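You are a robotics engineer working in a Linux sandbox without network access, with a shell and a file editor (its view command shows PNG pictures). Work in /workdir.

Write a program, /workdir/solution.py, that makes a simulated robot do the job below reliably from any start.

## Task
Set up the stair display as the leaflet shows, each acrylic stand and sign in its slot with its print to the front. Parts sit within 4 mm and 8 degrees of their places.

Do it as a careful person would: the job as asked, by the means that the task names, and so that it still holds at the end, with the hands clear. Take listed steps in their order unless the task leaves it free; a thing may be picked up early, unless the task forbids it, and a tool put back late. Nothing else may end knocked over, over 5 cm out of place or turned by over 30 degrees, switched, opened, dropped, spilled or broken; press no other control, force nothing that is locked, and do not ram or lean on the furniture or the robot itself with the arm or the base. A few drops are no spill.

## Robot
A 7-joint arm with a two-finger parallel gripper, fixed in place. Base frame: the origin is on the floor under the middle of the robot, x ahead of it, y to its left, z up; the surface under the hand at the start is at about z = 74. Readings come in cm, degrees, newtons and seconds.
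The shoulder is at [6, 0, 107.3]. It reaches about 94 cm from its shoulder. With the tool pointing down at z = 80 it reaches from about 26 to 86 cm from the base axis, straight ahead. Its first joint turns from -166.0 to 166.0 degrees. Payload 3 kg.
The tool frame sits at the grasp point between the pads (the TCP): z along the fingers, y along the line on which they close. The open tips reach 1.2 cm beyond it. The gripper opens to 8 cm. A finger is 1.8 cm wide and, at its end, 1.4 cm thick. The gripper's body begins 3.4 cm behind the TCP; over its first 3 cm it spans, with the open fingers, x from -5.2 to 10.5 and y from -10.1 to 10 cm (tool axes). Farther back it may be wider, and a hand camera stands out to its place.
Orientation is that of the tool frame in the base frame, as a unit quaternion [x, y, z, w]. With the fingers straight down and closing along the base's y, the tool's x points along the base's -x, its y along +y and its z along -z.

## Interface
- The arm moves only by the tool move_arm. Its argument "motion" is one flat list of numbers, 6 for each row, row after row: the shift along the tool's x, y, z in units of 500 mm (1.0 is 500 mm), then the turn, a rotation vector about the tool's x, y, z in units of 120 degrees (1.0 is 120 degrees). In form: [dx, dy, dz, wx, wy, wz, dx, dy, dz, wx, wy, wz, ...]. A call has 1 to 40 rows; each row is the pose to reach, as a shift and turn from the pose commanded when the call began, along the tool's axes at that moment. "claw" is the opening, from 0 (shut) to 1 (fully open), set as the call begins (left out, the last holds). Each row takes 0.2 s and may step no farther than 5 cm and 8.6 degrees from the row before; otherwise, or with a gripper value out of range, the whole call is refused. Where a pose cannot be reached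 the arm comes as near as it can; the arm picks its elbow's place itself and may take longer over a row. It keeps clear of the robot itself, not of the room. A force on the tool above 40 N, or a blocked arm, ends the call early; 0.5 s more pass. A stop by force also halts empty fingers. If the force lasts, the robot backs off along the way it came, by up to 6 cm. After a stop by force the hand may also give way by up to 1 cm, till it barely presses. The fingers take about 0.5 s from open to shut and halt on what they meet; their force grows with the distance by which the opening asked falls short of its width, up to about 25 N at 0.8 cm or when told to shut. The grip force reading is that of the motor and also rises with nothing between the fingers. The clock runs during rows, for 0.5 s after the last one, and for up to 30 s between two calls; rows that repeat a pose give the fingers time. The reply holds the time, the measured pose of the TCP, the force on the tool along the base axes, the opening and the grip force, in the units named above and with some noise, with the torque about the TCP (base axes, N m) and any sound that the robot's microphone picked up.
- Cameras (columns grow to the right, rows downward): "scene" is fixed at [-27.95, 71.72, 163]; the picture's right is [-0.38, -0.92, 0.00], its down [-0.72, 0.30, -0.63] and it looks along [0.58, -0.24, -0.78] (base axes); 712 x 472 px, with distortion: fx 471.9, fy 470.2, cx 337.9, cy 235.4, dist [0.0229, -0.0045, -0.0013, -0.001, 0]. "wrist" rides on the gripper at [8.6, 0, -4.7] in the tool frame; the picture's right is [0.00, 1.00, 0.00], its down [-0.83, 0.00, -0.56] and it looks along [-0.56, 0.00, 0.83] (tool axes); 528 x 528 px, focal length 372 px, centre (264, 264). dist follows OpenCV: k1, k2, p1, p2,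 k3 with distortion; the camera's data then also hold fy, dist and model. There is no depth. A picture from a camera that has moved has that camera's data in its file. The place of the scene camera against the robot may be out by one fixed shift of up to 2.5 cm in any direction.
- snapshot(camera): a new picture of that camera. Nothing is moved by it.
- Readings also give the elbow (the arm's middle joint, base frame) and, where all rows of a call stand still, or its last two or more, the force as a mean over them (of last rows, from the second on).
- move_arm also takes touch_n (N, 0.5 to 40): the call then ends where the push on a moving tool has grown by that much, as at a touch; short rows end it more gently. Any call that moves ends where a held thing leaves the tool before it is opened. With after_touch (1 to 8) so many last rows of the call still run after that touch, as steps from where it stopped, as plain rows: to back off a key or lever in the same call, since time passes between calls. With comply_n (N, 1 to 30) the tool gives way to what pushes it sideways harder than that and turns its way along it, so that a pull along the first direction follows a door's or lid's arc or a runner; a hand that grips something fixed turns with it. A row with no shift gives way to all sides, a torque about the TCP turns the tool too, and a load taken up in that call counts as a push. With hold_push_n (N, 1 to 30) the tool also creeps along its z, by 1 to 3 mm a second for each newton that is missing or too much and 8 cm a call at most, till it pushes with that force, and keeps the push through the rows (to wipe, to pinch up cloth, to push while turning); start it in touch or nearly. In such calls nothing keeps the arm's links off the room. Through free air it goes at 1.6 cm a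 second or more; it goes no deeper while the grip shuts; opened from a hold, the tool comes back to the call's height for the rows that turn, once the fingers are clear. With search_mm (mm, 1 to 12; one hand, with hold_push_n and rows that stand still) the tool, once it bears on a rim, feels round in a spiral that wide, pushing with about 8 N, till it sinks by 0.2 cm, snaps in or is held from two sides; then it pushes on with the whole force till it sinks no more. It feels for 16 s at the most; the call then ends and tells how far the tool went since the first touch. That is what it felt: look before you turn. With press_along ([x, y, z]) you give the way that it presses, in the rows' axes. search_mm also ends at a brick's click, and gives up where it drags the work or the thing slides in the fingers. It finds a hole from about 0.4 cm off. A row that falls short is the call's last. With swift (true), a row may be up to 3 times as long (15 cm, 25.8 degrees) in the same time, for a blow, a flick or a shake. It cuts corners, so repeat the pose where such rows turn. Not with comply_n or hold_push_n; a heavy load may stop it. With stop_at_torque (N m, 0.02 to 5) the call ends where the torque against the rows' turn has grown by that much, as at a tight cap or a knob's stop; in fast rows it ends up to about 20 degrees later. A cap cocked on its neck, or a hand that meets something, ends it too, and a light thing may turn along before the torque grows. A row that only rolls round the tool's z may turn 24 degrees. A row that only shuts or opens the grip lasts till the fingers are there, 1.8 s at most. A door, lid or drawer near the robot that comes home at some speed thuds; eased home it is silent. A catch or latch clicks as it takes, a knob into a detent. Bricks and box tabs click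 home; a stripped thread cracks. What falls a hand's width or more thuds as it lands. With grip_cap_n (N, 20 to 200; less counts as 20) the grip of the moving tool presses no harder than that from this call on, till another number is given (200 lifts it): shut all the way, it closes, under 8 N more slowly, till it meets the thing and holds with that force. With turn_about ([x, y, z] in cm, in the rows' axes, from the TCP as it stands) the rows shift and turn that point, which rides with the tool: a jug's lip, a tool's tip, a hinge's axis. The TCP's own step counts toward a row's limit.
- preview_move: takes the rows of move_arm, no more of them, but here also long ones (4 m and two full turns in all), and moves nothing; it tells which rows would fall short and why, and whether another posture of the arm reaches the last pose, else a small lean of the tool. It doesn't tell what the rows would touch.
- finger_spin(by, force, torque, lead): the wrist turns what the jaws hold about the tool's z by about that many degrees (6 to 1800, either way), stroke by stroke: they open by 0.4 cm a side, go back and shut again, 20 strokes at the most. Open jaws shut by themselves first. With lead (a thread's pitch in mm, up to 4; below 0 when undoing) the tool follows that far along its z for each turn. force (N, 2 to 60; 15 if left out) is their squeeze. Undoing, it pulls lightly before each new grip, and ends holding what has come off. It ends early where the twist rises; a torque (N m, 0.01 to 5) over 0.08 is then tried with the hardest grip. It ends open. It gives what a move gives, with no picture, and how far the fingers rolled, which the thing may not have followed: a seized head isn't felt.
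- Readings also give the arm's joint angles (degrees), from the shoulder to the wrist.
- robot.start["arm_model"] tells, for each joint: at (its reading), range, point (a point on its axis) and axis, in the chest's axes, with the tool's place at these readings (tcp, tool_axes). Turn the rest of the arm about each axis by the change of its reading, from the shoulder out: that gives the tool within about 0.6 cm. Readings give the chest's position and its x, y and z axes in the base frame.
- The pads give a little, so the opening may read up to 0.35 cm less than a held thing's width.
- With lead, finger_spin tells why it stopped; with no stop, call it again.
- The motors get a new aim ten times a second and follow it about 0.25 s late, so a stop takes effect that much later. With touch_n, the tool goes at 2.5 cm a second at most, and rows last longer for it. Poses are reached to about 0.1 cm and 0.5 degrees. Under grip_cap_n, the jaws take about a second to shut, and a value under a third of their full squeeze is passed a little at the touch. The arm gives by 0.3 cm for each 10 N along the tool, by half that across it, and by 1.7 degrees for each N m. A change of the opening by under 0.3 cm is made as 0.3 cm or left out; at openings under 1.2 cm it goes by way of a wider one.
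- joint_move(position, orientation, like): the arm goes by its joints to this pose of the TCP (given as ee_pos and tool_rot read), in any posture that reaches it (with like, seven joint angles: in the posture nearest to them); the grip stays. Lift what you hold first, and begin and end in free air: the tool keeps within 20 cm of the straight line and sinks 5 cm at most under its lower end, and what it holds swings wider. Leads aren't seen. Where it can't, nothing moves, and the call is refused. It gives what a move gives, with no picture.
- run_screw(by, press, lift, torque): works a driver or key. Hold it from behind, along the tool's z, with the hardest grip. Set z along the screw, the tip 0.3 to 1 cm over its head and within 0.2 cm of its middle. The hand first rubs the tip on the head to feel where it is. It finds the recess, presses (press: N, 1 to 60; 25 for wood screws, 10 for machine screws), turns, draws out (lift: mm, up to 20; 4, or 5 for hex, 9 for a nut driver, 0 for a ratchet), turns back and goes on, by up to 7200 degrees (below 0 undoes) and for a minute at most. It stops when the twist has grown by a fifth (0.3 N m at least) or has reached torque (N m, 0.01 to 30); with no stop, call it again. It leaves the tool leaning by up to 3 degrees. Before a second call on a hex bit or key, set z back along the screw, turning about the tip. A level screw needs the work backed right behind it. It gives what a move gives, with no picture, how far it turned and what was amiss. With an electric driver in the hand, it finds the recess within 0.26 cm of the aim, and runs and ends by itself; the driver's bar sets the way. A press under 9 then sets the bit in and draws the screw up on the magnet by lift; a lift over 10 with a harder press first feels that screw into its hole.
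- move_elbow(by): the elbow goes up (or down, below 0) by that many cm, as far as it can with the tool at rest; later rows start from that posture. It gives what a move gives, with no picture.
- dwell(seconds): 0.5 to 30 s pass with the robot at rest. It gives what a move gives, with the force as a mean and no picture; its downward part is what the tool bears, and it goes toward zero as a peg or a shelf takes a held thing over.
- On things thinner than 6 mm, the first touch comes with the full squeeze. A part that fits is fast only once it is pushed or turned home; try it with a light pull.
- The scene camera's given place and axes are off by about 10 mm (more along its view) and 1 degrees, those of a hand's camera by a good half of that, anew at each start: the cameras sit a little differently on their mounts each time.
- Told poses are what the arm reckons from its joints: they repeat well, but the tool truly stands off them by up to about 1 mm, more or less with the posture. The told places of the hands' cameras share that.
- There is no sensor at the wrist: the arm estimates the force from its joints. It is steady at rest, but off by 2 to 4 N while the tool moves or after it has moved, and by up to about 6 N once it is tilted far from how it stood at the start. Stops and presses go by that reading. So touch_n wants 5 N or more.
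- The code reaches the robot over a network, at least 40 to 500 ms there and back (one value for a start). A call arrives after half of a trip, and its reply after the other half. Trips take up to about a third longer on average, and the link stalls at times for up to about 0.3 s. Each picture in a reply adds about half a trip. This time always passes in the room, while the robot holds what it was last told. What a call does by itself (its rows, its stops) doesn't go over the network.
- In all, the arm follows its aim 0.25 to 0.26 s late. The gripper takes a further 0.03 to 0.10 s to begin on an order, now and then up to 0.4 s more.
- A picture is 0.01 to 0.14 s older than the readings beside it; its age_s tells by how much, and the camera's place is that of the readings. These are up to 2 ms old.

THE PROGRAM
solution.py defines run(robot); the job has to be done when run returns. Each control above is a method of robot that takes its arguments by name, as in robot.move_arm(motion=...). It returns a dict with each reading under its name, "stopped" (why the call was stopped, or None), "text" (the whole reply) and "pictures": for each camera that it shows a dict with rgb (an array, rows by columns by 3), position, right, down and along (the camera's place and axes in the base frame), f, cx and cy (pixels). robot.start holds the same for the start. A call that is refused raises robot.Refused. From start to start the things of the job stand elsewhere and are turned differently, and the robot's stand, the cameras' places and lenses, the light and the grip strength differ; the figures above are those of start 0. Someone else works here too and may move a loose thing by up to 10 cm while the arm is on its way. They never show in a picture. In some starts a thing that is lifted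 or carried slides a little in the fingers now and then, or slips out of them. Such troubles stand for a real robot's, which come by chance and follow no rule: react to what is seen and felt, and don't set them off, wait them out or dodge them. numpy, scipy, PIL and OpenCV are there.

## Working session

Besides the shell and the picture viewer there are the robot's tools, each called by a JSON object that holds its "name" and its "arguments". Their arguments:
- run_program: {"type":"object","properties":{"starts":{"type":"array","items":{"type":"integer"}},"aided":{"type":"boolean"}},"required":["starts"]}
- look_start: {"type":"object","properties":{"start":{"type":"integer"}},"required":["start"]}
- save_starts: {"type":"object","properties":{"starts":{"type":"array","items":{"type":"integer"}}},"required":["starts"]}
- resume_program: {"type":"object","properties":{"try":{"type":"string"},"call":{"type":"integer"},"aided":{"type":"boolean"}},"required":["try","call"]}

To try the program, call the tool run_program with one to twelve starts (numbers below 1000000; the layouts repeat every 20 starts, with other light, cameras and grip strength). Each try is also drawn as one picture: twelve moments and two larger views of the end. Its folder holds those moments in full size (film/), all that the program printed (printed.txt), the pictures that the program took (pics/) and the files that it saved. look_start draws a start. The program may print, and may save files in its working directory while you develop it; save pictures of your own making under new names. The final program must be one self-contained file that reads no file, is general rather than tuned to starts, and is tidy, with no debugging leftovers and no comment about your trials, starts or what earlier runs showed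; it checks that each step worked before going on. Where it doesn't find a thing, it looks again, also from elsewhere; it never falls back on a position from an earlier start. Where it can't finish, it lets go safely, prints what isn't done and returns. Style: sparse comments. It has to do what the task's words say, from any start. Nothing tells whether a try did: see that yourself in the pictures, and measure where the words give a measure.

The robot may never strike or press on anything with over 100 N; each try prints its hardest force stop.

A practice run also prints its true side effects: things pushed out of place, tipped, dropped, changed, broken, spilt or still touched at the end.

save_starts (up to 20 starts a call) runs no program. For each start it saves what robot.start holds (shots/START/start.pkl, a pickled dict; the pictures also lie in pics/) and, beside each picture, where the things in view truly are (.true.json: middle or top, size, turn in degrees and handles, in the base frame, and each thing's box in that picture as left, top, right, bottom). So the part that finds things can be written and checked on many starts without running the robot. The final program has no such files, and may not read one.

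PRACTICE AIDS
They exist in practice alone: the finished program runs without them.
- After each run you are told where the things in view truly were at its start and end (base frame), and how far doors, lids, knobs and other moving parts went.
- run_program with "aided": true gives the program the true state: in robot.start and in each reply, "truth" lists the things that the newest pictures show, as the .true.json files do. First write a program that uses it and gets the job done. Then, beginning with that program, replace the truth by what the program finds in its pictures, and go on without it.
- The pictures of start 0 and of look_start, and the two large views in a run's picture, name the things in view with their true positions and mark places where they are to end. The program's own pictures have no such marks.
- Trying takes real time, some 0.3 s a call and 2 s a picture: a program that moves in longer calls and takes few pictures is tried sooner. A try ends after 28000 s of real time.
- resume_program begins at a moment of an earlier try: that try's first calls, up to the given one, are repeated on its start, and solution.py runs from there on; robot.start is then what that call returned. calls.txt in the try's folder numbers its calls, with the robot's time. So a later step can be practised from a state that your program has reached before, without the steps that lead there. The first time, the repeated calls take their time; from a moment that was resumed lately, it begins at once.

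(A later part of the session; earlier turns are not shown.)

```bash
cd /workdir && cp -r dev/src dev/src_v24 && ls dev dev/src && wc -l dev/src/* && cat dev/build.sh && cat dev/drop.py && cat dev/sum.sh dev/short.sh
```

```text
dev:
build.sh
col.py
debug.py
drop.py
drop_plate.py
ed.py
ex1.py
ex2.py
ex3.py
ex4.py
ex5.py
geo1.py
handrect.py
lg.sh
mlib.py
mont.py
ms.py
rect.py
rect2.py
res.py
short.sh
shot.py
src
src_v12
src_v19
src_v20
src_v21
src_v22
src_v23
src_v24
sum.sh
t1.py
t10.py
t11.py
t12.py
t13.py
t14.py
t15.py
t16.py
t17.py
t18.py
t19.py
t2.py
t20.py
t21.py
t22.py
t23.py
t24.py
t25.py
t26.py
t27.py
t28.py
t29.py
t3.py
t30.py
t31.py
t32.py
t33.py
t34.py
t35.py
t36.py
t37.py
t38.py
t39.py
t4.py
t40.py
t41.py
t42.py
t43.py
t44.py
t45.py
t46.py
t47.py
t48.py
t49.py
t5.py
t50.py
t51.py
t52.py
t6.py
t7.py
t8.py
t9.py
tv.py
x1.py
zoom.py

dev/src:
10_core.py
15_parts.py
20_vision.py
30_arm.py
40_grasp.py
50_world.py
60_hand.py
70_find.py
80_job.py
   182 dev/src/10_core.py
    54 dev/src/15_parts.py
   415 dev/src/20_vision.py
   140 dev/src/30_arm.py
   176 dev/src/40_grasp.py
   306 dev/src/50_world.py
   135 dev/src/60_hand.py
   291 dev/src/70_find.py
   418 dev/src/80_job.py
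  2117 total
#!/bin/bash
cd /workdir
if [ "$1" = final ]; then cat dev/src/*.py > solution.py; else cat dev/src/*.py dev/debug.py $2 > solution.py; fi
python3 -c "import ast;ast.parse(open('solution.py').read())" && wc -l solution.py

# ---- development only: let go of parts on purpose, to practise the recovery
_rng = np.random.default_rng(_tm.time_ns() + __import__("os").getpid()); _let = set()
_travel = Hand.travel
def _drop_travel(self, T, gap=None):
    if self.held and id(self.held) not in _let:
        _let.add(id(self.held))
        if _rng.random() < {"name plate": .6, "side panel": .35, "shelf": .3}.get(self.held.name, .25):
            start = self.arm.aim
            path = self.route(start, T, self.arm.gap, self.arm.joints[6])
            rows = [r for leg, step in [([start, path[0]], 2.5), (path, 3.2)] if max(apart(leg[0], leg[-1])) > .05 for r in paced(leg, step, 1.6)]
            k = min(int(_rng.integers(2, 10)), len(rows) - 4)
            self.run(rows[:k]); _p("PRINT LETGO", self.held.name, self.held.middle.round(), f"{k}/{len(rows)}")
            self.arm.run(rows[k:k + 4], min(8, self.grip.width + 1.5)); self.arm.grip(0)
            self.held.T = self.arm.tool @ inv(self.hold)
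            raise Dropped("let go")
    return _travel(self, T, gap)
Hand.travel = _drop_travel
#!/bin/bash
# sum.sh batch : one line per try with all that was not smooth
for d in /workdir/runs/$1_*; do echo "== $(basename $d) $(tail -1 $d/log.txt)"; cat $d/log.txt | awk '/STEP/{s=$5" "$6} /insert False/{n++} /insert True/{if(n)printf "%s: %d misses; ", s, n; n=0} /PRESS|SEARCH|PRINT|Traceback|fault|detect/{ if (($4!="PRINT"||$5!="The")&&!($3=="p4]"&&$6!="False")) {gsub(/\[[^]]*\]$/,""); printf "%s %s %s %s %s %s %s; ", $3,$4,$5,$6,$7,$8,$9}}' | sed 's/  */ /g' | cut -c1-${2:-700}; echo; done
#!/bin/bash
grep -E "found|STEP|PRINT|insert|faces|DRAG|LAY |PRESS|fault${2:+|$2}" /workdir/runs/$1*/log.txt | sed "s/  */ /g; s/.name.: '[a-z ]*', //; s/.size.: [^]]*], //; s/, 'foot_top.*//; s/\[ /[/g; s/ of - off.*//; s/^\[[0-9]* [0-9]*s //; s/name plate/plate/g; s/'//g" | cut -c1-170
```

```bash
cd /workdir && cat dev/src/80_job.py
```

```text
# ---------------------------------------------------------------- the job

# In the leaflet's order: what goes in, and the slots that it may go in.
GOALS = ([("side panel", [("groove", -1), ("groove", 1)])] * 2
         + [("shelf", [("step", k)]) for k in range(3)]
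         + [(ROWS[k][j], [("shelf", k, j)]) for k, order in ((2, (0, 1, 2)), (1, (0, 1, 2)), (0, (0, 2, 1))) for j in order]
         + [("name plate", ["front"])])
# Offsets along and across a slot with which a part is offered to it, one after the other.
NUDGES = (0, 0), (0, 0), (.14, 0), (-.14, 0), (0, .12), (0, -.12), (.35, 0), (-.35, 0), (0, .27), (0, -.27)


def doubted(doubts, part, grip):
    """Adds to the cost of a grip that has failed, and of those like it; after a few failures they are barred."""
    alike = np.array([max(apart(g.tool, grip.tool) * np.array([1, .1])) < 1.2 for g in GRIPS[part.shape]])
    return doubts + np.where(alike, np.where(doubts > 4, np.inf, 1.5), 0)


class Job:
    def __init__(self, robot):
        self.world = World()
        self.hand = Hand(robot, self.world)
        self.arm = self.hand.arm
        self.finder = Finder(self.hand, self.world)
        self.tries, self.delays = [0] * len(GOALS), [0] * len(GOALS)

    def unfinished(self):
        left = []
        for i, (name, slots) in enumerate(GOALS):
            done = sum(bool(p and p.seat.proper) for p in map(self.world.holder, slots))
            if done <= GOALS[:i].count(GOALS[i]):
                left.append(i)
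        return left

    def work(self):
        self.finder.survey()
        for _ in range(3):
            while self.advance():
                pass
            if self.inspect():
                break

    def advance(self):
        """Tries the next step that is open; one that is stuck waits for the others. False if there is none."""
        left = self.unfinished()
        free = [i for i in left if self.tries[i] < 20 and self.delays[i] < 5
                and not any(GOALS[k][0] in ("side panel", "shelf") and GOALS[k] != GOALS[i] for k in left if k < i)]
        if not free:
            return False
        i = min(free, key=lambda i: self.delays[i] + 2.5 * (GOALS[i][0] == "name plate"))
        self.tries[i] += 1
        try:
            self.hand.straighten()
            self.install(*GOALS[i], self.delays[i])
        except Trouble as trouble:
            print(f"{GOALS[i][0]}: {trouble}")
            self.delays[i] += isinstance(trouble, Stuck)
            self.recover(trouble)
        return True

    def recover(self, trouble):
        """Frees the hand, finds what has fallen and makes sure that the display has not suffered."""
        hand = self.hand
        for attempt in range(5):
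            try:
                if isinstance(trouble, Dropped):
                    part, centre = hand.held, hand.held.middle
                    hand.held = part.T = None
                    hand.line(shift(0, 0, 8) @ self.arm.aim)
                    self.finder.search(part, centre)
                elif hand.held:
                    self.set_down(not attempt and not isinstance(trouble, Askew))
                if not isinstance(trouble, Stuck):
                    self.inspect()
                return
            except Trouble as further:
                print(further)
                trouble = further
        if hand.held:
            raise trouble

    def install(self, name, slots, delays):
        world = self.world
        parts = [p for p in world.parts if p.name == name and not (p.seat and p.seat.proper)]
        for part in parts:
            if part.T is None and all(p.T is None for p in parts):
                self.finder.search(part, (world.base.middle, part.last, world.tray.middle)[delays % 3])
            elif delays and part.T is not None and not part.seat:
                self.finder.search(part, part.middle)
        parts = [p for p in parts if p.T is not None and not (p.seat and p.seat.proper)]
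        fallen = [p for p in parts if p.fallen and not p.seat]

        def goals(part):
            return [s for s in world.open_seats(part) if s.proper and s.slot in slots]

        if not parts or any(self.carry(some, goals, world.steps, world.detours, world.rescues)
                            for some in (fallen, [p for p in parts if p not in fallen])):
            return
        if not (delays and any(map(self.drag, fallen)) or delays > 1 and any(map(self.uncover, fallen))):
            raise Stuck("no way to grip it")

    def carry(self, parts, goals, *ways):
        """Takes the best step that one of the ways offers; False if there is none."""
        step = next((s for s in self.world.options(parts, goals, ways) if self.within_reach(s)), None)
        if step:
            self.pick(step)
            self.place(step.seat, step.release)
        return step is not None

    def uncover(self, part):
        """Takes out again what keeps the hand from a fallen part, and gets that part into the open."""
        world = self.world
        blockers = world.blockers(part)
        if not blockers or not all(self.carry([p], world.spare_seats, world.steps) for p in blockers):
            return False
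        self.finder.search(part, part.middle)
        return self.carry([part], world.spare_seats, world.steps, world.rescues)

    def within_reach(self, step):
        grip = GRIPS[step.part.shape][step.grip]
        pick, put = step.part.T @ step.take @ grip.tool, step.seat.T @ step.release @ grip.tool
        path = [*self.hand.route(self.arm.aim, pick, 8, self.arm.joints[6]), *[pick] * 4, *self.hand.route(pick, put, 8), put]
        return self.arm.can_follow(path)

    def opening(self, part, T, width, run_up):
        """The widest useful opening that the fingers have room for on their way to or from a tool pose."""
        gaps = np.clip(width + np.array([1.6, 1.2, .9, .7, .55]), 1.3, 8)
        points = self.world.points(part)
        points = points[(np.linalg.norm(points - T[:3, 3], axis=1) < 12) & (points[:, 2] > part.corners[:, 2].min() + .3)]
        path = [T @ shift(0, 0, -d) if run_up else shift(0, 0, d) @ T for d in (0, .6, 1.2, 1.8)]
        points = np.vstack([apply(inv(P), points) for P in path])
        points[:, 1] = abs(points[:, 1])
        room = np.array([FINGER.distance(points - gap / 2 * Y).min(initial=1) for gap in gaps])
        return gaps[np.argmax(room >= min(.45, room.max() - .03))]

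    def pick(self, step):
        hand, arm, part = self.hand, self.arm, step.part
        grip, planned = GRIPS[part.shape][step.grip], part.T
        reach, back = step.take @ grip.tool, shift(0, 0, -step.run_up)
        gap = self.opening(part, part.T @ reach, grip.width, step.run_up)
        for _ in range(3):
            T = hand.above(part.T @ reach @ back, gap)
            top = max(b.corners[:, 2].max() for b in self.world.group(part.root))
            hand.travel(shift(0, 0, max(0, top + 3.5 - T[2, 3])) @ T, gap)
            view = hand.snap()
            steady = self.finder.locate(part, view)
            if apart(planned, part.T)[0] > 1 or apart(planned, part.T)[1] > 4:
                raise Trouble("it has been moved")
            if steady:
                break
        if part.host and not self.finder.refit(part, [view], (.04, .04, .04, .5, .5, .3), least=.25):
            self.finder.search(part, part.middle)
            raise Trouble("it was not in its slot")
        T = part.T @ reach
        thin = grip.flat and part.shape is not SHELF
        if self.descend(shift(0, 0, .4 * thin) @ T, step.run_up) and thin and not hand.line(shift(0, 0, -.15) @ T, .1, touch_n=5):
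            hand.line(shift(0, 0, .04) @ arm.aim)
        reached = arm.tool[2, 3] - T[2, 3] < .3 and apart(arm.tool, T)[0] < .5
        if not reached or not -.4 < arm.grip(0) - grip.width < .3:
            part.misses = doubted(part.misses, part, grip)
            arm.grip(gap)
            self.rise(step.run_up)
            raise Trouble("the grip missed" if reached else "something is in the fingers' way")
        error = inv(T) @ arm.tool
        hand.held, hand.grip = part, grip
        part.misses, part.last = 0.0, None
        hand.hold = grip.tool @ pose(error[:3, 3] * (1, 0, 1), rot(rotvec(error) * Y))
        loose, part.seat, part.host = not part.seat, None, None
        if step.run_up:
            hand.line(shift(0, 0, .3) @ arm.aim, .3)
            hand.line(arm.aim @ back, .6)
        hand.line(shift(0, 0, 1.5) @ arm.aim, .6)
        if loose:
            self.finder.see_held(hand.snap())

    def descend(self, T, run_up=0):
        """Comes to a pose from straight above, and over the run-up along the fingers. False at a touch."""
        start = shift(0, 0, .3) @ T @ shift(0, 0, -run_up) if run_up else T
        self.hand.line(shift(0, 0, self.arm.aim[2, 3] - start[2, 3]) @ start)
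        return self.hand.line(start, .5, touch_n=8) and (not run_up or self.hand.line(T, .4, touch_n=8))

    def rise(self, run_up=0):
        hand, arm = self.hand, self.arm
        if run_up:
            hand.line(shift(0, 0, .3) @ arm.aim @ shift(0, 0, -run_up), 1, touch_n=10)
        hand.line(shift(0, 0, 1) @ hand.above(arm.aim, arm.gap), 1.5)

    def drag(self, part):
        """Draws a part that cannot be gripped to a more open place; False if there is no way to."""
        hand, arm = self.hand, self.arm
        for T, run_up, move in itertools.islice(self.world.drags(part), 8):
            above = hand.above(T @ shift(0, 0, -run_up), 0)
            if arm.can_follow([*hand.route(arm.aim, above, 8, arm.joints[6]), *[T] * 4, pose(move) @ T]):
                hand.travel(above, 0)
                if self.descend(shift(0, 0, .5) @ T, run_up) and not hand.line(shift(0, 0, -.6) @ T, .1, touch_n=5):
                    push = dict(hold_push_n=7, press_along=(-arm.aim[2, :3]).tolist())
                    arm.run([arm.aim] * 4 + paced([arm.aim, pose(move) @ arm.aim], .3, .3), **push)
                centre = part.middle + arm.tool[:3, 3] - T[:3, 3]
                self.rise(run_up)
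                self.finder.search(part, centre)
                return True
        return False

    def place(self, seat, release):
        part = self.hand.held
        if seat.host:
            self.put(seat, release)
            self.check(part)
        else:
            self.lay(seat.T)

    def lay(self, T):
        """Lays the held part on the table and finds how it has come to rest."""
        hand, arm, part = self.hand, self.arm, self.hand.held
        hand.travel(hand.above(T @ hand.hold, arm.gap))
        self.finder.see_held(hand.snap())
        lowest = min(part.corners[:, 2].min(), apply(arm.tool, hand_points(arm.gap))[:, 2].min())
        down = shift(0, 0, TABLE - lowest) @ arm.aim
        if hand.line(shift(0, 0, .6) @ down, .5, touch_n=8):
            hand.line(shift(0, 0, -.4) @ down, .12, touch_n=5)
        self.let_go(3 * (not hand.grip.flat))
        was_flat, part.T = abs(part.T[2, 2]) > .9, lying(part, TABLE)
        if was_flat and self.finder.refit(part, [hand.snap()], (.5, .5, .05, .05, .05, 5), least=.65):
            self.finder.settle(part)
        else:
            self.finder.search(part, part.middle)

    def put(self, seat, release):
        hand, arm, part = self.hand, self.arm, self.hand.held
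        entry = seat.depth - release[1, 3]
        nudges = list(NUDGES)

        def tool(height):
            return shift(0, 0, height) @ seat.T @ release @ hand.hold

        def steady():
            view = hand.snap()
            if not self.finder.see_held(view, len(nudges) < len(NUDGES)):
                raise Askew("it has shifted in the fingers")
            return self.finder.locate(seat.host, view)

        for _ in range(4):
            hand.travel(hand.above(tool(entry), arm.gap))
            if not steady():
                continue
            while nudges:
                height = arm.aim[2, 3] - tool(0)[2, 3]
                hand.line(tool(height))
                if len(nudges) < len(NUDGES) or not entry + .6 < height < entry + 2:
                    if not hand.line(tool(entry + 1), .5, touch_n=8):
                        raise Trouble("something is in the way")
                    if not steady():
                        break
                off = pose(rot(np.radians(heading(seat.T)) * Z) @ (*nudges.pop(0), 0))
                hand.line(off @ tool(entry + .45), .5)
                slack = .22 if part.shape is PANEL and len(nudges) > 5 else min(entry - .36, .55)
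                if self.insert(off @ tool(0), .12 * (entry == seat.depth)) < slack:
                    self.let_go()
                    part.sit(seat)
                    return
                hand.line(shift(0, 0, .5) @ arm.aim, .5)
            else:
                part.jams = doubted(part.jams, part, hand.grip)
                raise Trouble("it does not go in")
        raise Trouble("its place is not clear to see")

    def insert(self, goal, beyond):
        """Lowers the part by touch; gives how far it stays above the goal."""
        arm, left = self.arm, np.inf
        for force in (7, 10, 13, 13):
            through = self.hand.line(shift(0, 0, goal[2, 3] - beyond - arm.aim[2, 3]) @ arm.aim, .16, touch_n=force)
            left, before = arm.tool[2, 3] - goal[2, 3], left
            if through or left < .15 or left > before - .05:
                break
        return left

    def let_go(self, run_up=0):
        hand, part = self.hand, self.hand.held
        gap = self.opening(part, self.arm.tool, hand.grip.width, run_up)
        hand.held = None
        self.arm.grip(gap)
        self.rise(run_up)

    def set_down(self, slots_too):
        """Puts what the hand holds in the handiest safe place."""
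        world, part, grip = self.world, self.hand.held, self.hand.grip
        wanted, points = np.array([g is grip and not g.rough for g in GRIPS[part.shape]]), world.points(part)
        seats = world.spare_seats(part) if slots_too else world.table_seats(part)
        costs = [world.costs(part, s.T, points, wanted).min() + apart(s.T, part.T)[1] / 90 for s in seats]
        seat = seats[np.argmin(costs)] if np.isfinite(min(costs, default=np.inf)) else world.resting(part, grip)
        if not seat:
            raise Trouble(f"no place for the {part.name}")
        self.place(seat, world.releases(part, seat)[0][1])

    def fault(self, part, views):
        """How a seated part is off: None if it sits well, 'high' if it has to go farther in, 'hidden' or 'lost'."""
        seat = part.seat
        there = part.at(seat.T)
        others = self.world.known(*self.world.group(part))
        frame = upright_frame(there)
        sigma = np.array([.05, .05, .06, .7, .7, .4])
        best = least_move([there], views, others, frame, (sigma, sigma * (2, 2, 7, 4, 3, 4)))
        if best.count < 15:
            return "hidden"
        move, most = best.move, best.quality + .04
        half = {PANEL: 7.8, SHELF: 10.8, PLATE: 5}.get(part.shape)
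        for end in (-half, half) if half else ():
            # One end may rest on the rim.
            foot = frame @ shift(end, 0, there.corners[:, 2].min() - frame[2, 3])
            tipped = foot @ turn(Y, np.degrees(seat.depth / (2 * end))) @ inv(foot)
            found = fit([part.at(tipped @ there.T)], views, others, frame, sigma * (2, 1, 2, 2, 1, 2))
            if found.quality > most:
                move, most = found.move @ tipped, found.quality
        rise = (apply(move, there.corners) - there.corners)[:, 2]
        if most < .42 or rise.min() < -.5:
            return "lost"
        if rise.max() < .25:
            return None
        part.T = move @ there.T
        return "high"

    def check(self, part):
        """Makes sure that a part sits in its seat, pressing it home if need be."""
        hand, finder = self.hand, self.finder
        views = [hand.snap()]
        for attempt in range(4):
            if attempt or part.shape in (PANEL, SHELF):
                views = [hand.look(part.middle, 17 + part.shape.radius, 55, self.front_of(part))] + views[:attempt == 1]
            finder.refit(part.root, views)
            fault = self.fault(part, views)
            if fault is None or attempt and fault == "hidden":
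                part.sit(part.seat)
                self.check_print(part, views)
                return
            if fault == "high" and attempt in (1, 2):
                self.press(part)
            elif attempt:
                break
        finder.search(part, part.middle)
        if not part.seat:
            raise Trouble("it did not stay in its slot")

    def check_print(self, part, views):
        others = self.world.known(part)
        if print_side(part, views, others) < 1.2 * part.fallen:
            views = self.finder.see_faces(part, [], others)
            votes = print_side(part, views, others)
            part.fallen = votes < 1.2
            if votes < -1:
                part.T = max(lookalikes(part), key=lambda b: print_side(b, views, others)).T
                part.seat = part.host = None
                self.finder.settle(part)
                raise Trouble("it is the wrong way round")

    def front_of(self, part):
        """The bearing from which to look at a seated part's face."""
        bearing = heading(part.T) + 90
        if part.shape is PANEL:
            return bearing + 180 * (abs(wrap(bearing - bearing_of(part.middle))) > 90)
        return heading(part.root.T) + 90

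    def press(self, part):
        hand, seated = self.hand, part.at(part.seat.T)
        top = part.shape.high[1]
        spots = {SHELF: [(-8.7, 0, 0), (8.7, 0, 0)], PANEL: [(-.2, 7.6, 0), (5, top, 0)]}.get(part.shape, [(0, top, 0)])
        for spot in np.array(spots, float):
            point = apply(part.T, spot)
            point[2] = apply(seated.T, spot)[2]
            tools = np.array([pose(point) @ turn(Z, heading(seated.T) + a) @ turn(Y, t) @ DOWN @ shift(0, 0, -1.2)
                              for a in range(0, 360, 90) for t in (0, 15, -15)])
            room = clearance(tools, [0] * len(tools), self.world.points(part))
            cost = strain(tools) + np.where(room > .1, 3 * (1 - room), np.inf) + 9 * (1 + tools[:, 2, 2])
            if np.isfinite(cost.min()):
                T = tools[cost.argmin()]
                above = shift(0, 0, 1) @ hand.above(T, 0)
                hand.travel(above, 0)
                hand.line(shift(0, 0, -.1) @ T, .25, touch_n=10)
                hand.line(above)

    def inspect(self):
        """Looks the whole display over; True if all that was put in is still in place."""
        world, base = self.world, self.world.base
        for _ in range(2):
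            views = [self.hand.look(apply(base.T, 6 * Z), 34, 52, heading(base.T) + 90)]
            if self.finder.locate(base, views[0]):
                break
        views.append(self.hand.look(apply(base.T, 6 * Z), 34, 65, unlike=views))
        self.finder.refit(base, views)
        before = self.unfinished()
        for part in world.parts:
            if part.seat and part.seat.proper:
                try:
                    if self.fault(part, views):
                        self.check(part)
                    else:
                        self.check_print(part, views)
                except Trouble as trouble:
                    print(f"{part.name}: {trouble}")
        return self.unfinished() == before

    def withdraw(self):
        hand, arm = self.hand, self.arm
        if hand.held:
            hand.line(shift(0, 0, TABLE - hand.held.corners[:, 2].min()) @ arm.aim, .5, touch_n=6)
            self.let_go()
        hand.line(shift(0, 0, max(0, 104 - arm.aim[2, 3])) @ arm.aim)


def run(robot):
    job = Job(robot)
    for stage in (job.work, job.withdraw):
        try:
            stage()
        except Exception as error:
            print("Stopped:", repr(error))
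    left = [GOALS[i][0] for i in job.unfinished()]
    print("Not in place: " + ", ".join(left) if left else "The display is set up.")
```

```bash
cd /workdir && dev/build.sh dev dev/drop.py
```

```text
2216 solution.py
```

{"name": "run_program", "arguments": {"starts": [834,835,836,837,838,839], "aided": true}}

```text
start 834: the program ran to its end; ended at 2143 s after 867 calls; force stops 0; side effects: none; picture: runs/042_start834/film.png
truly, at the start (base frame, cm): display base middle [47.2, -37.4, 75.1], turned -32.0 degrees; stepped side panel middle [75.7, -23.0, 80.6], turned -103.0 degrees; stepped side panel middle [81.5, -24.3, 80.6], turned -103.0 degrees; slotted shelf middle [66.2, 5.2, 74.5], turned 40.0 degrees; slotted shelf middle [65.8, -6.7, 74.5], turned -137.0 degrees; slotted shelf middle [65.6, -16.7, 74.5], turned -134.0 degrees; frog acrylic stand middle [21.5, -55.0, 77.9], turned -147.0 degrees; price sign middle [18.9, -65.7, 77.7], turned -147.0 degrees; bird acrylic stand middle [32.3, -57.0, 77.7], turned -147.0 degrees; cat acrylic stand middle [10.7, -53.1, 78.0], turned -147.0 degrees; rabbit acrylic stand middle [25.6, -61.3, 78.3], turned -147.0 degrees; bear acrylic stand middle [24.2, -44.4, 77.9], turned -147.0 degrees; cloud acrylic stand middle [14.8, -59.4, 77.7], turned -147.0 degrees; star acrylic stand middle [17.5, -48.7, 78.0], turned -147.0 degrees; fish acrylic stand middle [28.2, -50.7, 77.7], turned -147.0 degrees; name plate middle [29.6, -67.4, 77.0], turned -147.0 degrees
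truly, at the end (base frame, cm): display base middle [44.5, -51.5, 75.1], turned -56.0 degrees; stepped side panel middle [52.0, -59.5, 81.1], turned 34.0 degrees; stepped side panel middle [39.8, -41.6, 81.1], turned 34.0 degrees; slotted shelf middle [45.6, -50.7, 82.6], turned -56.0 degrees; slotted shelf middle [41.6, -53.5, 78.5], turned 124.0 degrees; slotted shelf middle [49.6, -48.1, 86.7], turned 124.0 degrees; frog acrylic stand middle [37.7, -48.5, 80.8], turned -56.0 degrees; price sign middle [41.3, -53.7, 80.7], turned -56.0 degrees; bird acrylic stand middle [45.0, -59.0, 80.7], turned -56.0 degrees; cat acrylic stand middle [41.7, -45.7, 85.0], turned -56.0 degrees; rabbit acrylic stand middle [45.2, -51.0, 85.3], turned -56.0 degrees; bear acrylic stand middle [48.9, -56.2, 84.9], turned -56.0 degrees; cloud acrylic stand middle [45.7, -43.0, 88.8], turned -56.0 degrees; star acrylic stand middle [49.3, -48.3, 89.2], turned -56.0 degrees; fish acrylic stand middle [52.9, -53.6, 88.8], turned -56.0 degrees; name plate middle [37.5, -56.3, 79.8], turned -67.0 degrees
shelf: let go
name plate: let go
name plate: the name plate slipped out of the fingers
the base is not where it was
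the base is not where it was
the base is not where it was
side panel: it did not stay in its slot
side panel: it did not stay in its slot
shelf: it did not stay in its slot
shelf: it did not stay in its slot
shelf: it did not stay in its slot
bear: it did not stay in its slot
side panel: no way to grip it
side panel: no way to grip it
side panel: no way to grip it
side panel: no way to grip it
side panel: no way to grip it
side panel: no way to grip it
side panel: no way to grip it
side panel: no way to grip it
side panel: no way to grip it
side panel: no way to grip it
bird: the bird is not to be seen
Not in place: side panel, side panel, shelf, shelf, shelf, bear, bird, name plate

start 835: the program ran to its end; ended at 594 s after 232 calls; force stops 0; side effects: none; picture: runs/042_start835/film.png
truly, at the start (base frame, cm): display base middle [62.5, 18.8, 75.1], turned 1.0 degrees; stepped side panel middle [67.8, 41.8, 80.6], turned -98.0 degrees; stepped side panel middle [73.8, 41.0, 80.6], turned -98.0 degrees; slotted shelf middle [42.1, 49.7, 74.5], turned 97.0 degrees; slotted shelf middle [51.3, 52.9, 74.5], turned -85.0 degrees; slotted shelf middle [59.3, 49.5, 74.5], turned -87.0 degrees; frog acrylic stand middle [49.7, -14.9, 77.9], turned -91.0 degrees; price sign middle [57.1, -23.0, 77.7], turned -91.0 degrees; bird acrylic stand middle [57.4, -7.0, 77.7], turned -91.0 degrees; cat acrylic stand middle [42.1, -22.8, 78.0], turned -91.0 degrees; rabbit acrylic stand middle [57.2, -15.0, 78.3], turned -91.0 degrees; bear acrylic stand middle [42.4, -6.8, 77.9], turned -91.0 degrees; cloud acrylic stand middle [49.6, -22.9, 77.7], turned -91.0 degrees; star acrylic stand middle [42.2, -14.8, 78.0], turned -91.0 degrees;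 fish acrylic stand middle [49.9, -6.9, 77.7], turned -91.0 degrees; name plate middle [64.5, -15.1, 77.0], turned -91.0 degrees
truly, at the end (base frame, cm): display base middle [62.5, 18.8, 75.1], turned 1.0 degrees; stepped side panel middle [73.3, 20.2, 80.4], turned 91.0 degrees; stepped side panel middle [51.7, 19.8, 80.4], turned 91.0 degrees; slotted shelf middle [42.1, 49.7, 74.5], turned 97.0 degrees; slotted shelf middle [51.3, 52.9, 74.5], turned -85.0 degrees; slotted shelf middle [59.3, 49.5, 74.5], turned -87.0 degrees; frog acrylic stand middle [49.7, -14.9, 77.9], turned -91.0 degrees; price sign middle [57.1, -23.0, 77.7], turned -91.0 degrees; bird acrylic stand middle [57.4, -7.0, 77.7], turned -91.0 degrees; cat acrylic stand middle [42.1, -22.8, 78.0], turned -91.0 degrees; rabbit acrylic stand middle [57.2, -15.0, 78.3], turned -91.0 degrees; bear acrylic stand middle [42.4, -6.8, 77.9], turned -91.0 degrees; cloud acrylic stand middle [49.6, -22.9, 77.7], turned -91.0 degrees; star acrylic stand middle [42.2, -14.8, 78.0], turned -91.0 degrees; fish acrylic stand middle [49.9, -6.9, 77.7], turned -91.0 degrees; name plate middle [64.5, -15.1, 77.0], turned -91.0 degrees
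shelf: something is in the fingers' way
shelf: something is in the fingers' way
shelf: something is in the fingers' way
shelf: no way to grip it
shelf: no way to grip it
shelf: no way to grip it
shelf: no way to grip it
shelf: no way to grip it
Not in place: shelf, shelf, shelf, cloud, star, fish, cat, rabbit, bear, frog, bird, price, name plate

start 836: the program ran to its end; ended at 1230 s after 570 calls; force stops 0; side effects: none; picture: runs/042_start836/film.png
truly, at the start (base frame, cm): display base middle [62.5, 17.6, 75.1], turned 175.0 degrees; stepped side panel middle [75.7, 51.2, 80.6], turned -120.0 degrees; stepped side panel middle [80.9, 48.2, 80.6], turned -120.0 degrees; slotted shelf middle [45.4, 67.0, 74.5], turned -99.0 degrees; slotted shelf middle [43.3, 30.0, 74.5], turned 85.0 degrees; slotted shelf middle [60.6, 57.5, 74.5], turned -85.0 degrees; frog acrylic stand middle [56.6, -10.5, 77.9], turned -100.0 degrees; price sign middle [62.5, -19.7, 77.7], turned -100.0 degrees; bird acrylic stand middle [65.4, -4.0, 77.7], turned -100.0 degrees; cat acrylic stand middle [47.8, -17.0, 78.0], turned -100.0 degrees; rabbit acrylic stand middle [64.0, -11.8, 78.3], turned -100.0 degrees; bear acrylic stand middle [50.6, -1.3, 77.9], turned -100.0 degrees; cloud acrylic stand middle [55.2, -18.3, 77.7], turned -100.0 degrees; star acrylic stand middle [49.2, -9.1, 78.0], turned -100.0 degrees; fish acrylic stand middle [58.0, -2.7, 77.7], turned -100.0 degrees; name plate middle [71.1, -13.1, 77.0], turned -100.0 degrees
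truly, at the end (base frame, cm): display base middle [62.5, 17.6, 75.1], turned 175.0 degrees; stepped side panel middle [51.6, 17.3, 80.4], turned -95.0 degrees; stepped side panel middle [73.1, 15.6, 80.4], turned -95.0 degrees; slotted shelf middle [62.0, 11.5, 85.5], turned -5.0 degrees; slotted shelf middle [62.8, 21.8, 78.3], turned -5.0 degrees; slotted shelf middle [62.3, 16.6, 81.9], turned -5.0 degrees; frog acrylic stand middle [69.1, 21.3, 80.6], turned 175.0 degrees; price sign middle [62.8, 21.8, 80.5], turned 175.0 degrees; bird acrylic stand middle [56.4, 22.3, 80.5], turned 175.0 degrees; cat acrylic stand middle [68.7, 16.1, 84.4], turned 175.0 degrees; rabbit acrylic stand middle [62.4, 16.6, 84.7], turned 175.0 degrees; bear acrylic stand middle [55.9, 17.1, 84.2], turned 175.0 degrees; cloud acrylic stand middle [68.4, 10.9, 87.7], turned 175.0 degrees; star acrylic stand middle [62.0, 11.5, 88.0], turned 175.0 degrees; fish acrylic stand middle [55.6, 12.0, 87.7], turned 175.0 degrees; name plate middle [63.2, 26.1, 76.8], turned 175.0 degrees
side panel: let go
shelf: let go
shelf: it has been moved
star: let go
bird: let go
name plate: let go
name plate: the name plate slipped out of the fingers
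The display is set up.

start 837: the program ran to its end; ended at 1423 s after 600 calls; force stops 0; side effects: none; picture: runs/042_start837/film.png
truly, at the start (base frame, cm): display base middle [39.7, 62.6, 75.1], turned -133.0 degrees; stepped side panel middle [13.3, 74.2, 80.6], turned -38.0 degrees; stepped side panel middle [16.9, 78.9, 80.6], turned -38.0 degrees; slotted shelf middle [3.8, 49.9, 74.5], turned 139.0 degrees; slotted shelf middle [8.1, 55.7, 74.5], turned -45.0 degrees; slotted shelf middle [12.3, 62.5, 74.5], turned -43.0 degrees; frog acrylic stand middle [48.0, 32.1, 77.9], turned -51.0 degrees; price sign middle [58.9, 30.7, 77.7], turned -51.0 degrees; bird acrylic stand middle [48.7, 43.0, 77.7], turned -51.0 degrees; cat acrylic stand middle [47.3, 21.1, 78.0], turned -51.0 degrees; rabbit acrylic stand middle [53.8, 36.9, 78.3], turned -51.0 degrees; bear acrylic stand middle [37.1, 33.5, 77.9], turned -51.0 degrees; cloud acrylic stand middle [53.1, 25.9, 77.7], turned -51.0 degrees; star acrylic stand middle [42.2, 27.3, 78.0], turned -51.0 degrees; fish acrylic stand middle [43.0, 38.2, 77.7], turned -51.0 degrees; name plate middle [59.5, 41.5, 77.0], turned -51.0 degrees
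truly, at the end (base frame, cm): display base middle [39.7, 62.6, 75.1], turned -133.0 degrees; stepped side panel middle [33.1, 53.9, 80.4], turned -43.0 degrees; stepped side panel middle [47.9, 69.7, 80.4], turned -43.0 degrees; slotted shelf middle [44.2, 58.4, 85.5], turned -133.0 degrees; slotted shelf middle [40.3, 61.9, 81.9], turned -133.0 degrees; slotted shelf middle [36.6, 65.4, 78.3], turned 47.0 degrees; frog acrylic stand middle [40.9, 70.1, 80.6], turned -134.0 degrees; price sign middle [36.6, 65.4, 80.5], turned -133.0 degrees; bird acrylic stand middle [32.2, 60.7, 80.5], turned -134.0 degrees; cat acrylic stand middle [44.7, 66.6, 84.4], turned -133.0 degrees; rabbit acrylic stand middle [40.3, 61.9, 84.7], turned -133.0 degrees; bear acrylic stand middle [35.9, 57.2, 84.2], turned -133.0 degrees; cloud acrylic stand middle [48.5, 63.0, 87.7], turned -133.0 degrees; star acrylic stand middle [44.1, 58.4, 88.0], turned -133.0 degrees; fish acrylic stand middle [39.8, 53.6, 87.7], turned -133.0 degrees; name plate middle [61.4, 47.8, 74.2], turned -52.0 degrees
side panel: let go
side panel: let go
shelf: let go
fish: let go
cat: let go
bear: let go
frog: let go
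name plate: let go
name plate: no way to grip it
name plate: no way to grip it
name plate: no way to grip it
name plate: no way to grip it
name plate: no way to grip it
Not in place: name plate

start 838: the program ran to its end; ended at 1036 s after 494 calls; force stops 0; side effects: none; picture: runs/042_start838/film.png
truly, at the start (base frame, cm): display base middle [47.4, 46.6, 75.1], turned 43.0 degrees; stepped side panel middle [32.1, 76.9, 80.6], turned -47.0 degrees; stepped side panel middle [36.5, 81.0, 80.6], turned -47.0 degrees; slotted shelf middle [20.4, 55.9, 74.5], turned -38.0 degrees; slotted shelf middle [40.7, 63.2, 74.5], turned 41.0 degrees; slotted shelf middle [17.8, 73.7, 74.5], turned -56.0 degrees; frog acrylic stand middle [64.6, 25.5, 77.9], turned -40.0 degrees; price sign middle [75.6, 26.0, 77.7], turned -40.0 degrees; bird acrylic stand middle [63.4, 36.3, 77.7], turned -40.0 degrees; cat acrylic stand middle [65.8, 14.6, 78.0], turned -40.0 degrees; rabbit acrylic stand middle [69.5, 31.2, 78.3], turned -40.0 degrees; bear acrylic stand middle [53.7, 24.9, 77.9], turned -40.0 degrees; cloud acrylic stand middle [70.7, 20.3, 77.7], turned -40.0 degrees; star acrylic stand middle [59.8, 19.7, 78.0], turned -40.0 degrees; fish acrylic stand middle [58.6, 30.6, 77.7], turned -40.0 degrees; name plate middle [74.2, 36.7, 77.0], turned -40.0 degrees
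truly, at the end (base frame, cm): display base middle [47.4, 46.6, 75.1], turned 43.0 degrees; stepped side panel middle [38.7, 40.2, 80.4], turned 133.0 degrees; stepped side panel middle [54.6, 54.8, 80.4], turned 133.0 degrees; slotted shelf middle [50.3, 43.5, 78.3], turned -138.0 degrees; slotted shelf middle [46.8, 47.3, 81.9], turned -137.0 degrees; slotted shelf middle [43.3, 51.1, 85.5], turned -137.0 degrees; frog acrylic stand middle [45.5, 39.1, 80.6], turned 43.0 degrees; price sign middle [50.2, 43.5, 80.5], turned 42.0 degrees; bird acrylic stand middle [55.0, 47.8, 80.5], turned 43.0 degrees; cat acrylic stand middle [42.1, 43.0, 84.4], turned 43.0 degrees; rabbit acrylic stand middle [46.8, 47.4, 84.7], turned 43.0 degrees; bear acrylic stand middle [51.5, 51.7, 84.2], turned 43.0 degrees; cloud acrylic stand middle [38.6, 46.8, 87.7], turned 43.0 degrees; star acrylic stand middle [43.3, 51.1, 88.0], turned 43.0 degrees; fish acrylic stand middle [48.0, 55.5, 87.7], turned 43.0 degrees; name plate middle [53.2, 40.4, 76.8], turned 43.0 degrees
side panel: let go
shelf: it has been moved
cat: let go
frog: the frog slipped out of the fingers
name plate: let go
The display is set up.

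start 839: the program ran to its end; ended at 1233 s after 1078 calls; force stops 0; side effects: none; picture: runs/042_start839/film.png
truly, at the start (base frame, cm): display base middle [41.8, 65.7, 75.1], turned -134.0 degrees; stepped side panel middle [15.0, 75.4, 80.6], turned -65.0 degrees; stepped side panel middle [20.4, 78.0, 80.6], turned -65.0 degrees; slotted shelf middle [2.7, 51.1, 74.5], turned -53.0 degrees; slotted shelf middle [5.8, 61.1, 74.5], turned 133.0 degrees; slotted shelf middle [10.1, 66.0, 74.5], turned -45.0 degrees; frog acrylic stand middle [54.5, 23.8, 77.9], turned -23.0 degrees; price sign middle [64.8, 27.6, 77.7], turned -23.0 degrees; bird acrylic stand middle [50.1, 33.9, 77.7], turned -23.0 degrees; cat acrylic stand middle [58.9, 13.8, 78.0], turned -23.0 degrees; rabbit acrylic stand middle [57.4, 30.7, 78.3], turned -23.0 degrees; bear acrylic stand middle [44.2, 20.0, 77.9], turned -23.0 degrees; cloud acrylic stand middle [61.9, 20.7, 77.7], turned -23.0 degrees; star acrylic stand middle [51.6, 16.9, 78.0], turned -23.0 degrees; fish acrylic stand middle [47.2, 26.9, 77.7], turned -23.0 degrees; name plate middle [60.3, 37.4, 77.0], turned -23.0 degrees
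truly, at the end (base frame, cm): display base middle [41.8, 65.7, 75.1], turned -134.0 degrees; stepped side panel middle [35.2, 57.1, 80.4], turned -44.0 degrees; stepped side panel middle [50.1, 72.7, 80.4], turned -44.0 degrees; slotted shelf middle [46.3, 61.4, 85.5], turned 46.0 degrees; slotted shelf middle [42.6, 65.0, 81.9], turned -134.0 degrees; slotted shelf middle [38.7, 68.6, 78.3], turned 46.0 degrees; frog acrylic stand middle [54.5, 23.8, 77.9], turned -23.0 degrees; price sign middle [64.8, 27.6, 77.7], turned -23.0 degrees; bird acrylic stand middle [50.1, 33.9, 77.7], turned -23.0 degrees; cat acrylic stand middle [47.0, 69.7, 84.4], turned -134.0 degrees; rabbit acrylic stand middle [58.9, 13.8, 78.3], turned 157.0 degrees; bear acrylic stand middle [44.2, 20.0, 77.9], turned -23.0 degrees; cloud acrylic stand middle [50.7, 66.0, 87.7], turned -134.0 degrees; star acrylic stand middle [46.3, 61.3, 88.0], turned -134.0 degrees; fish acrylic stand middle [41.9, 56.7, 87.7], turned -134.0 degrees; name plate middle [60.3, 37.4, 77.0], turned -23.0 degrees
shelf: let go
shelf: no way to grip it
fish: let go
cat: let go
rabbit: let go
rabbit: no place to look from
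bear: no way to grip it
frog: no way to grip it
bird: no way to grip it
price: no way to grip it
rabbit: no way to grip it
bear: no way to grip it
frog: no way to grip it
bird: no way to grip it
price: no way to grip it
rabbit: no way to grip it
bear: no way to grip it
frog: no way to grip it
bird: no way to grip it
price: no way to grip it
name plate: no way to grip it
rabbit: no way to grip it
bear: no way to grip it
frog: no way to grip it
bird: no way to grip it
price: no way to grip it
name plate: no way to grip it
rabbit: no way to grip it
bear: no way to grip it
frog: no way to grip it
bird: no way to grip it
price: no way to grip it
name plate: no way to grip it
name plate: no way to grip it
name plate: no way to grip it
Stopped: Stuck('no place to look from')
Not in place: rabbit, bear, frog, bird, price, name plate
```

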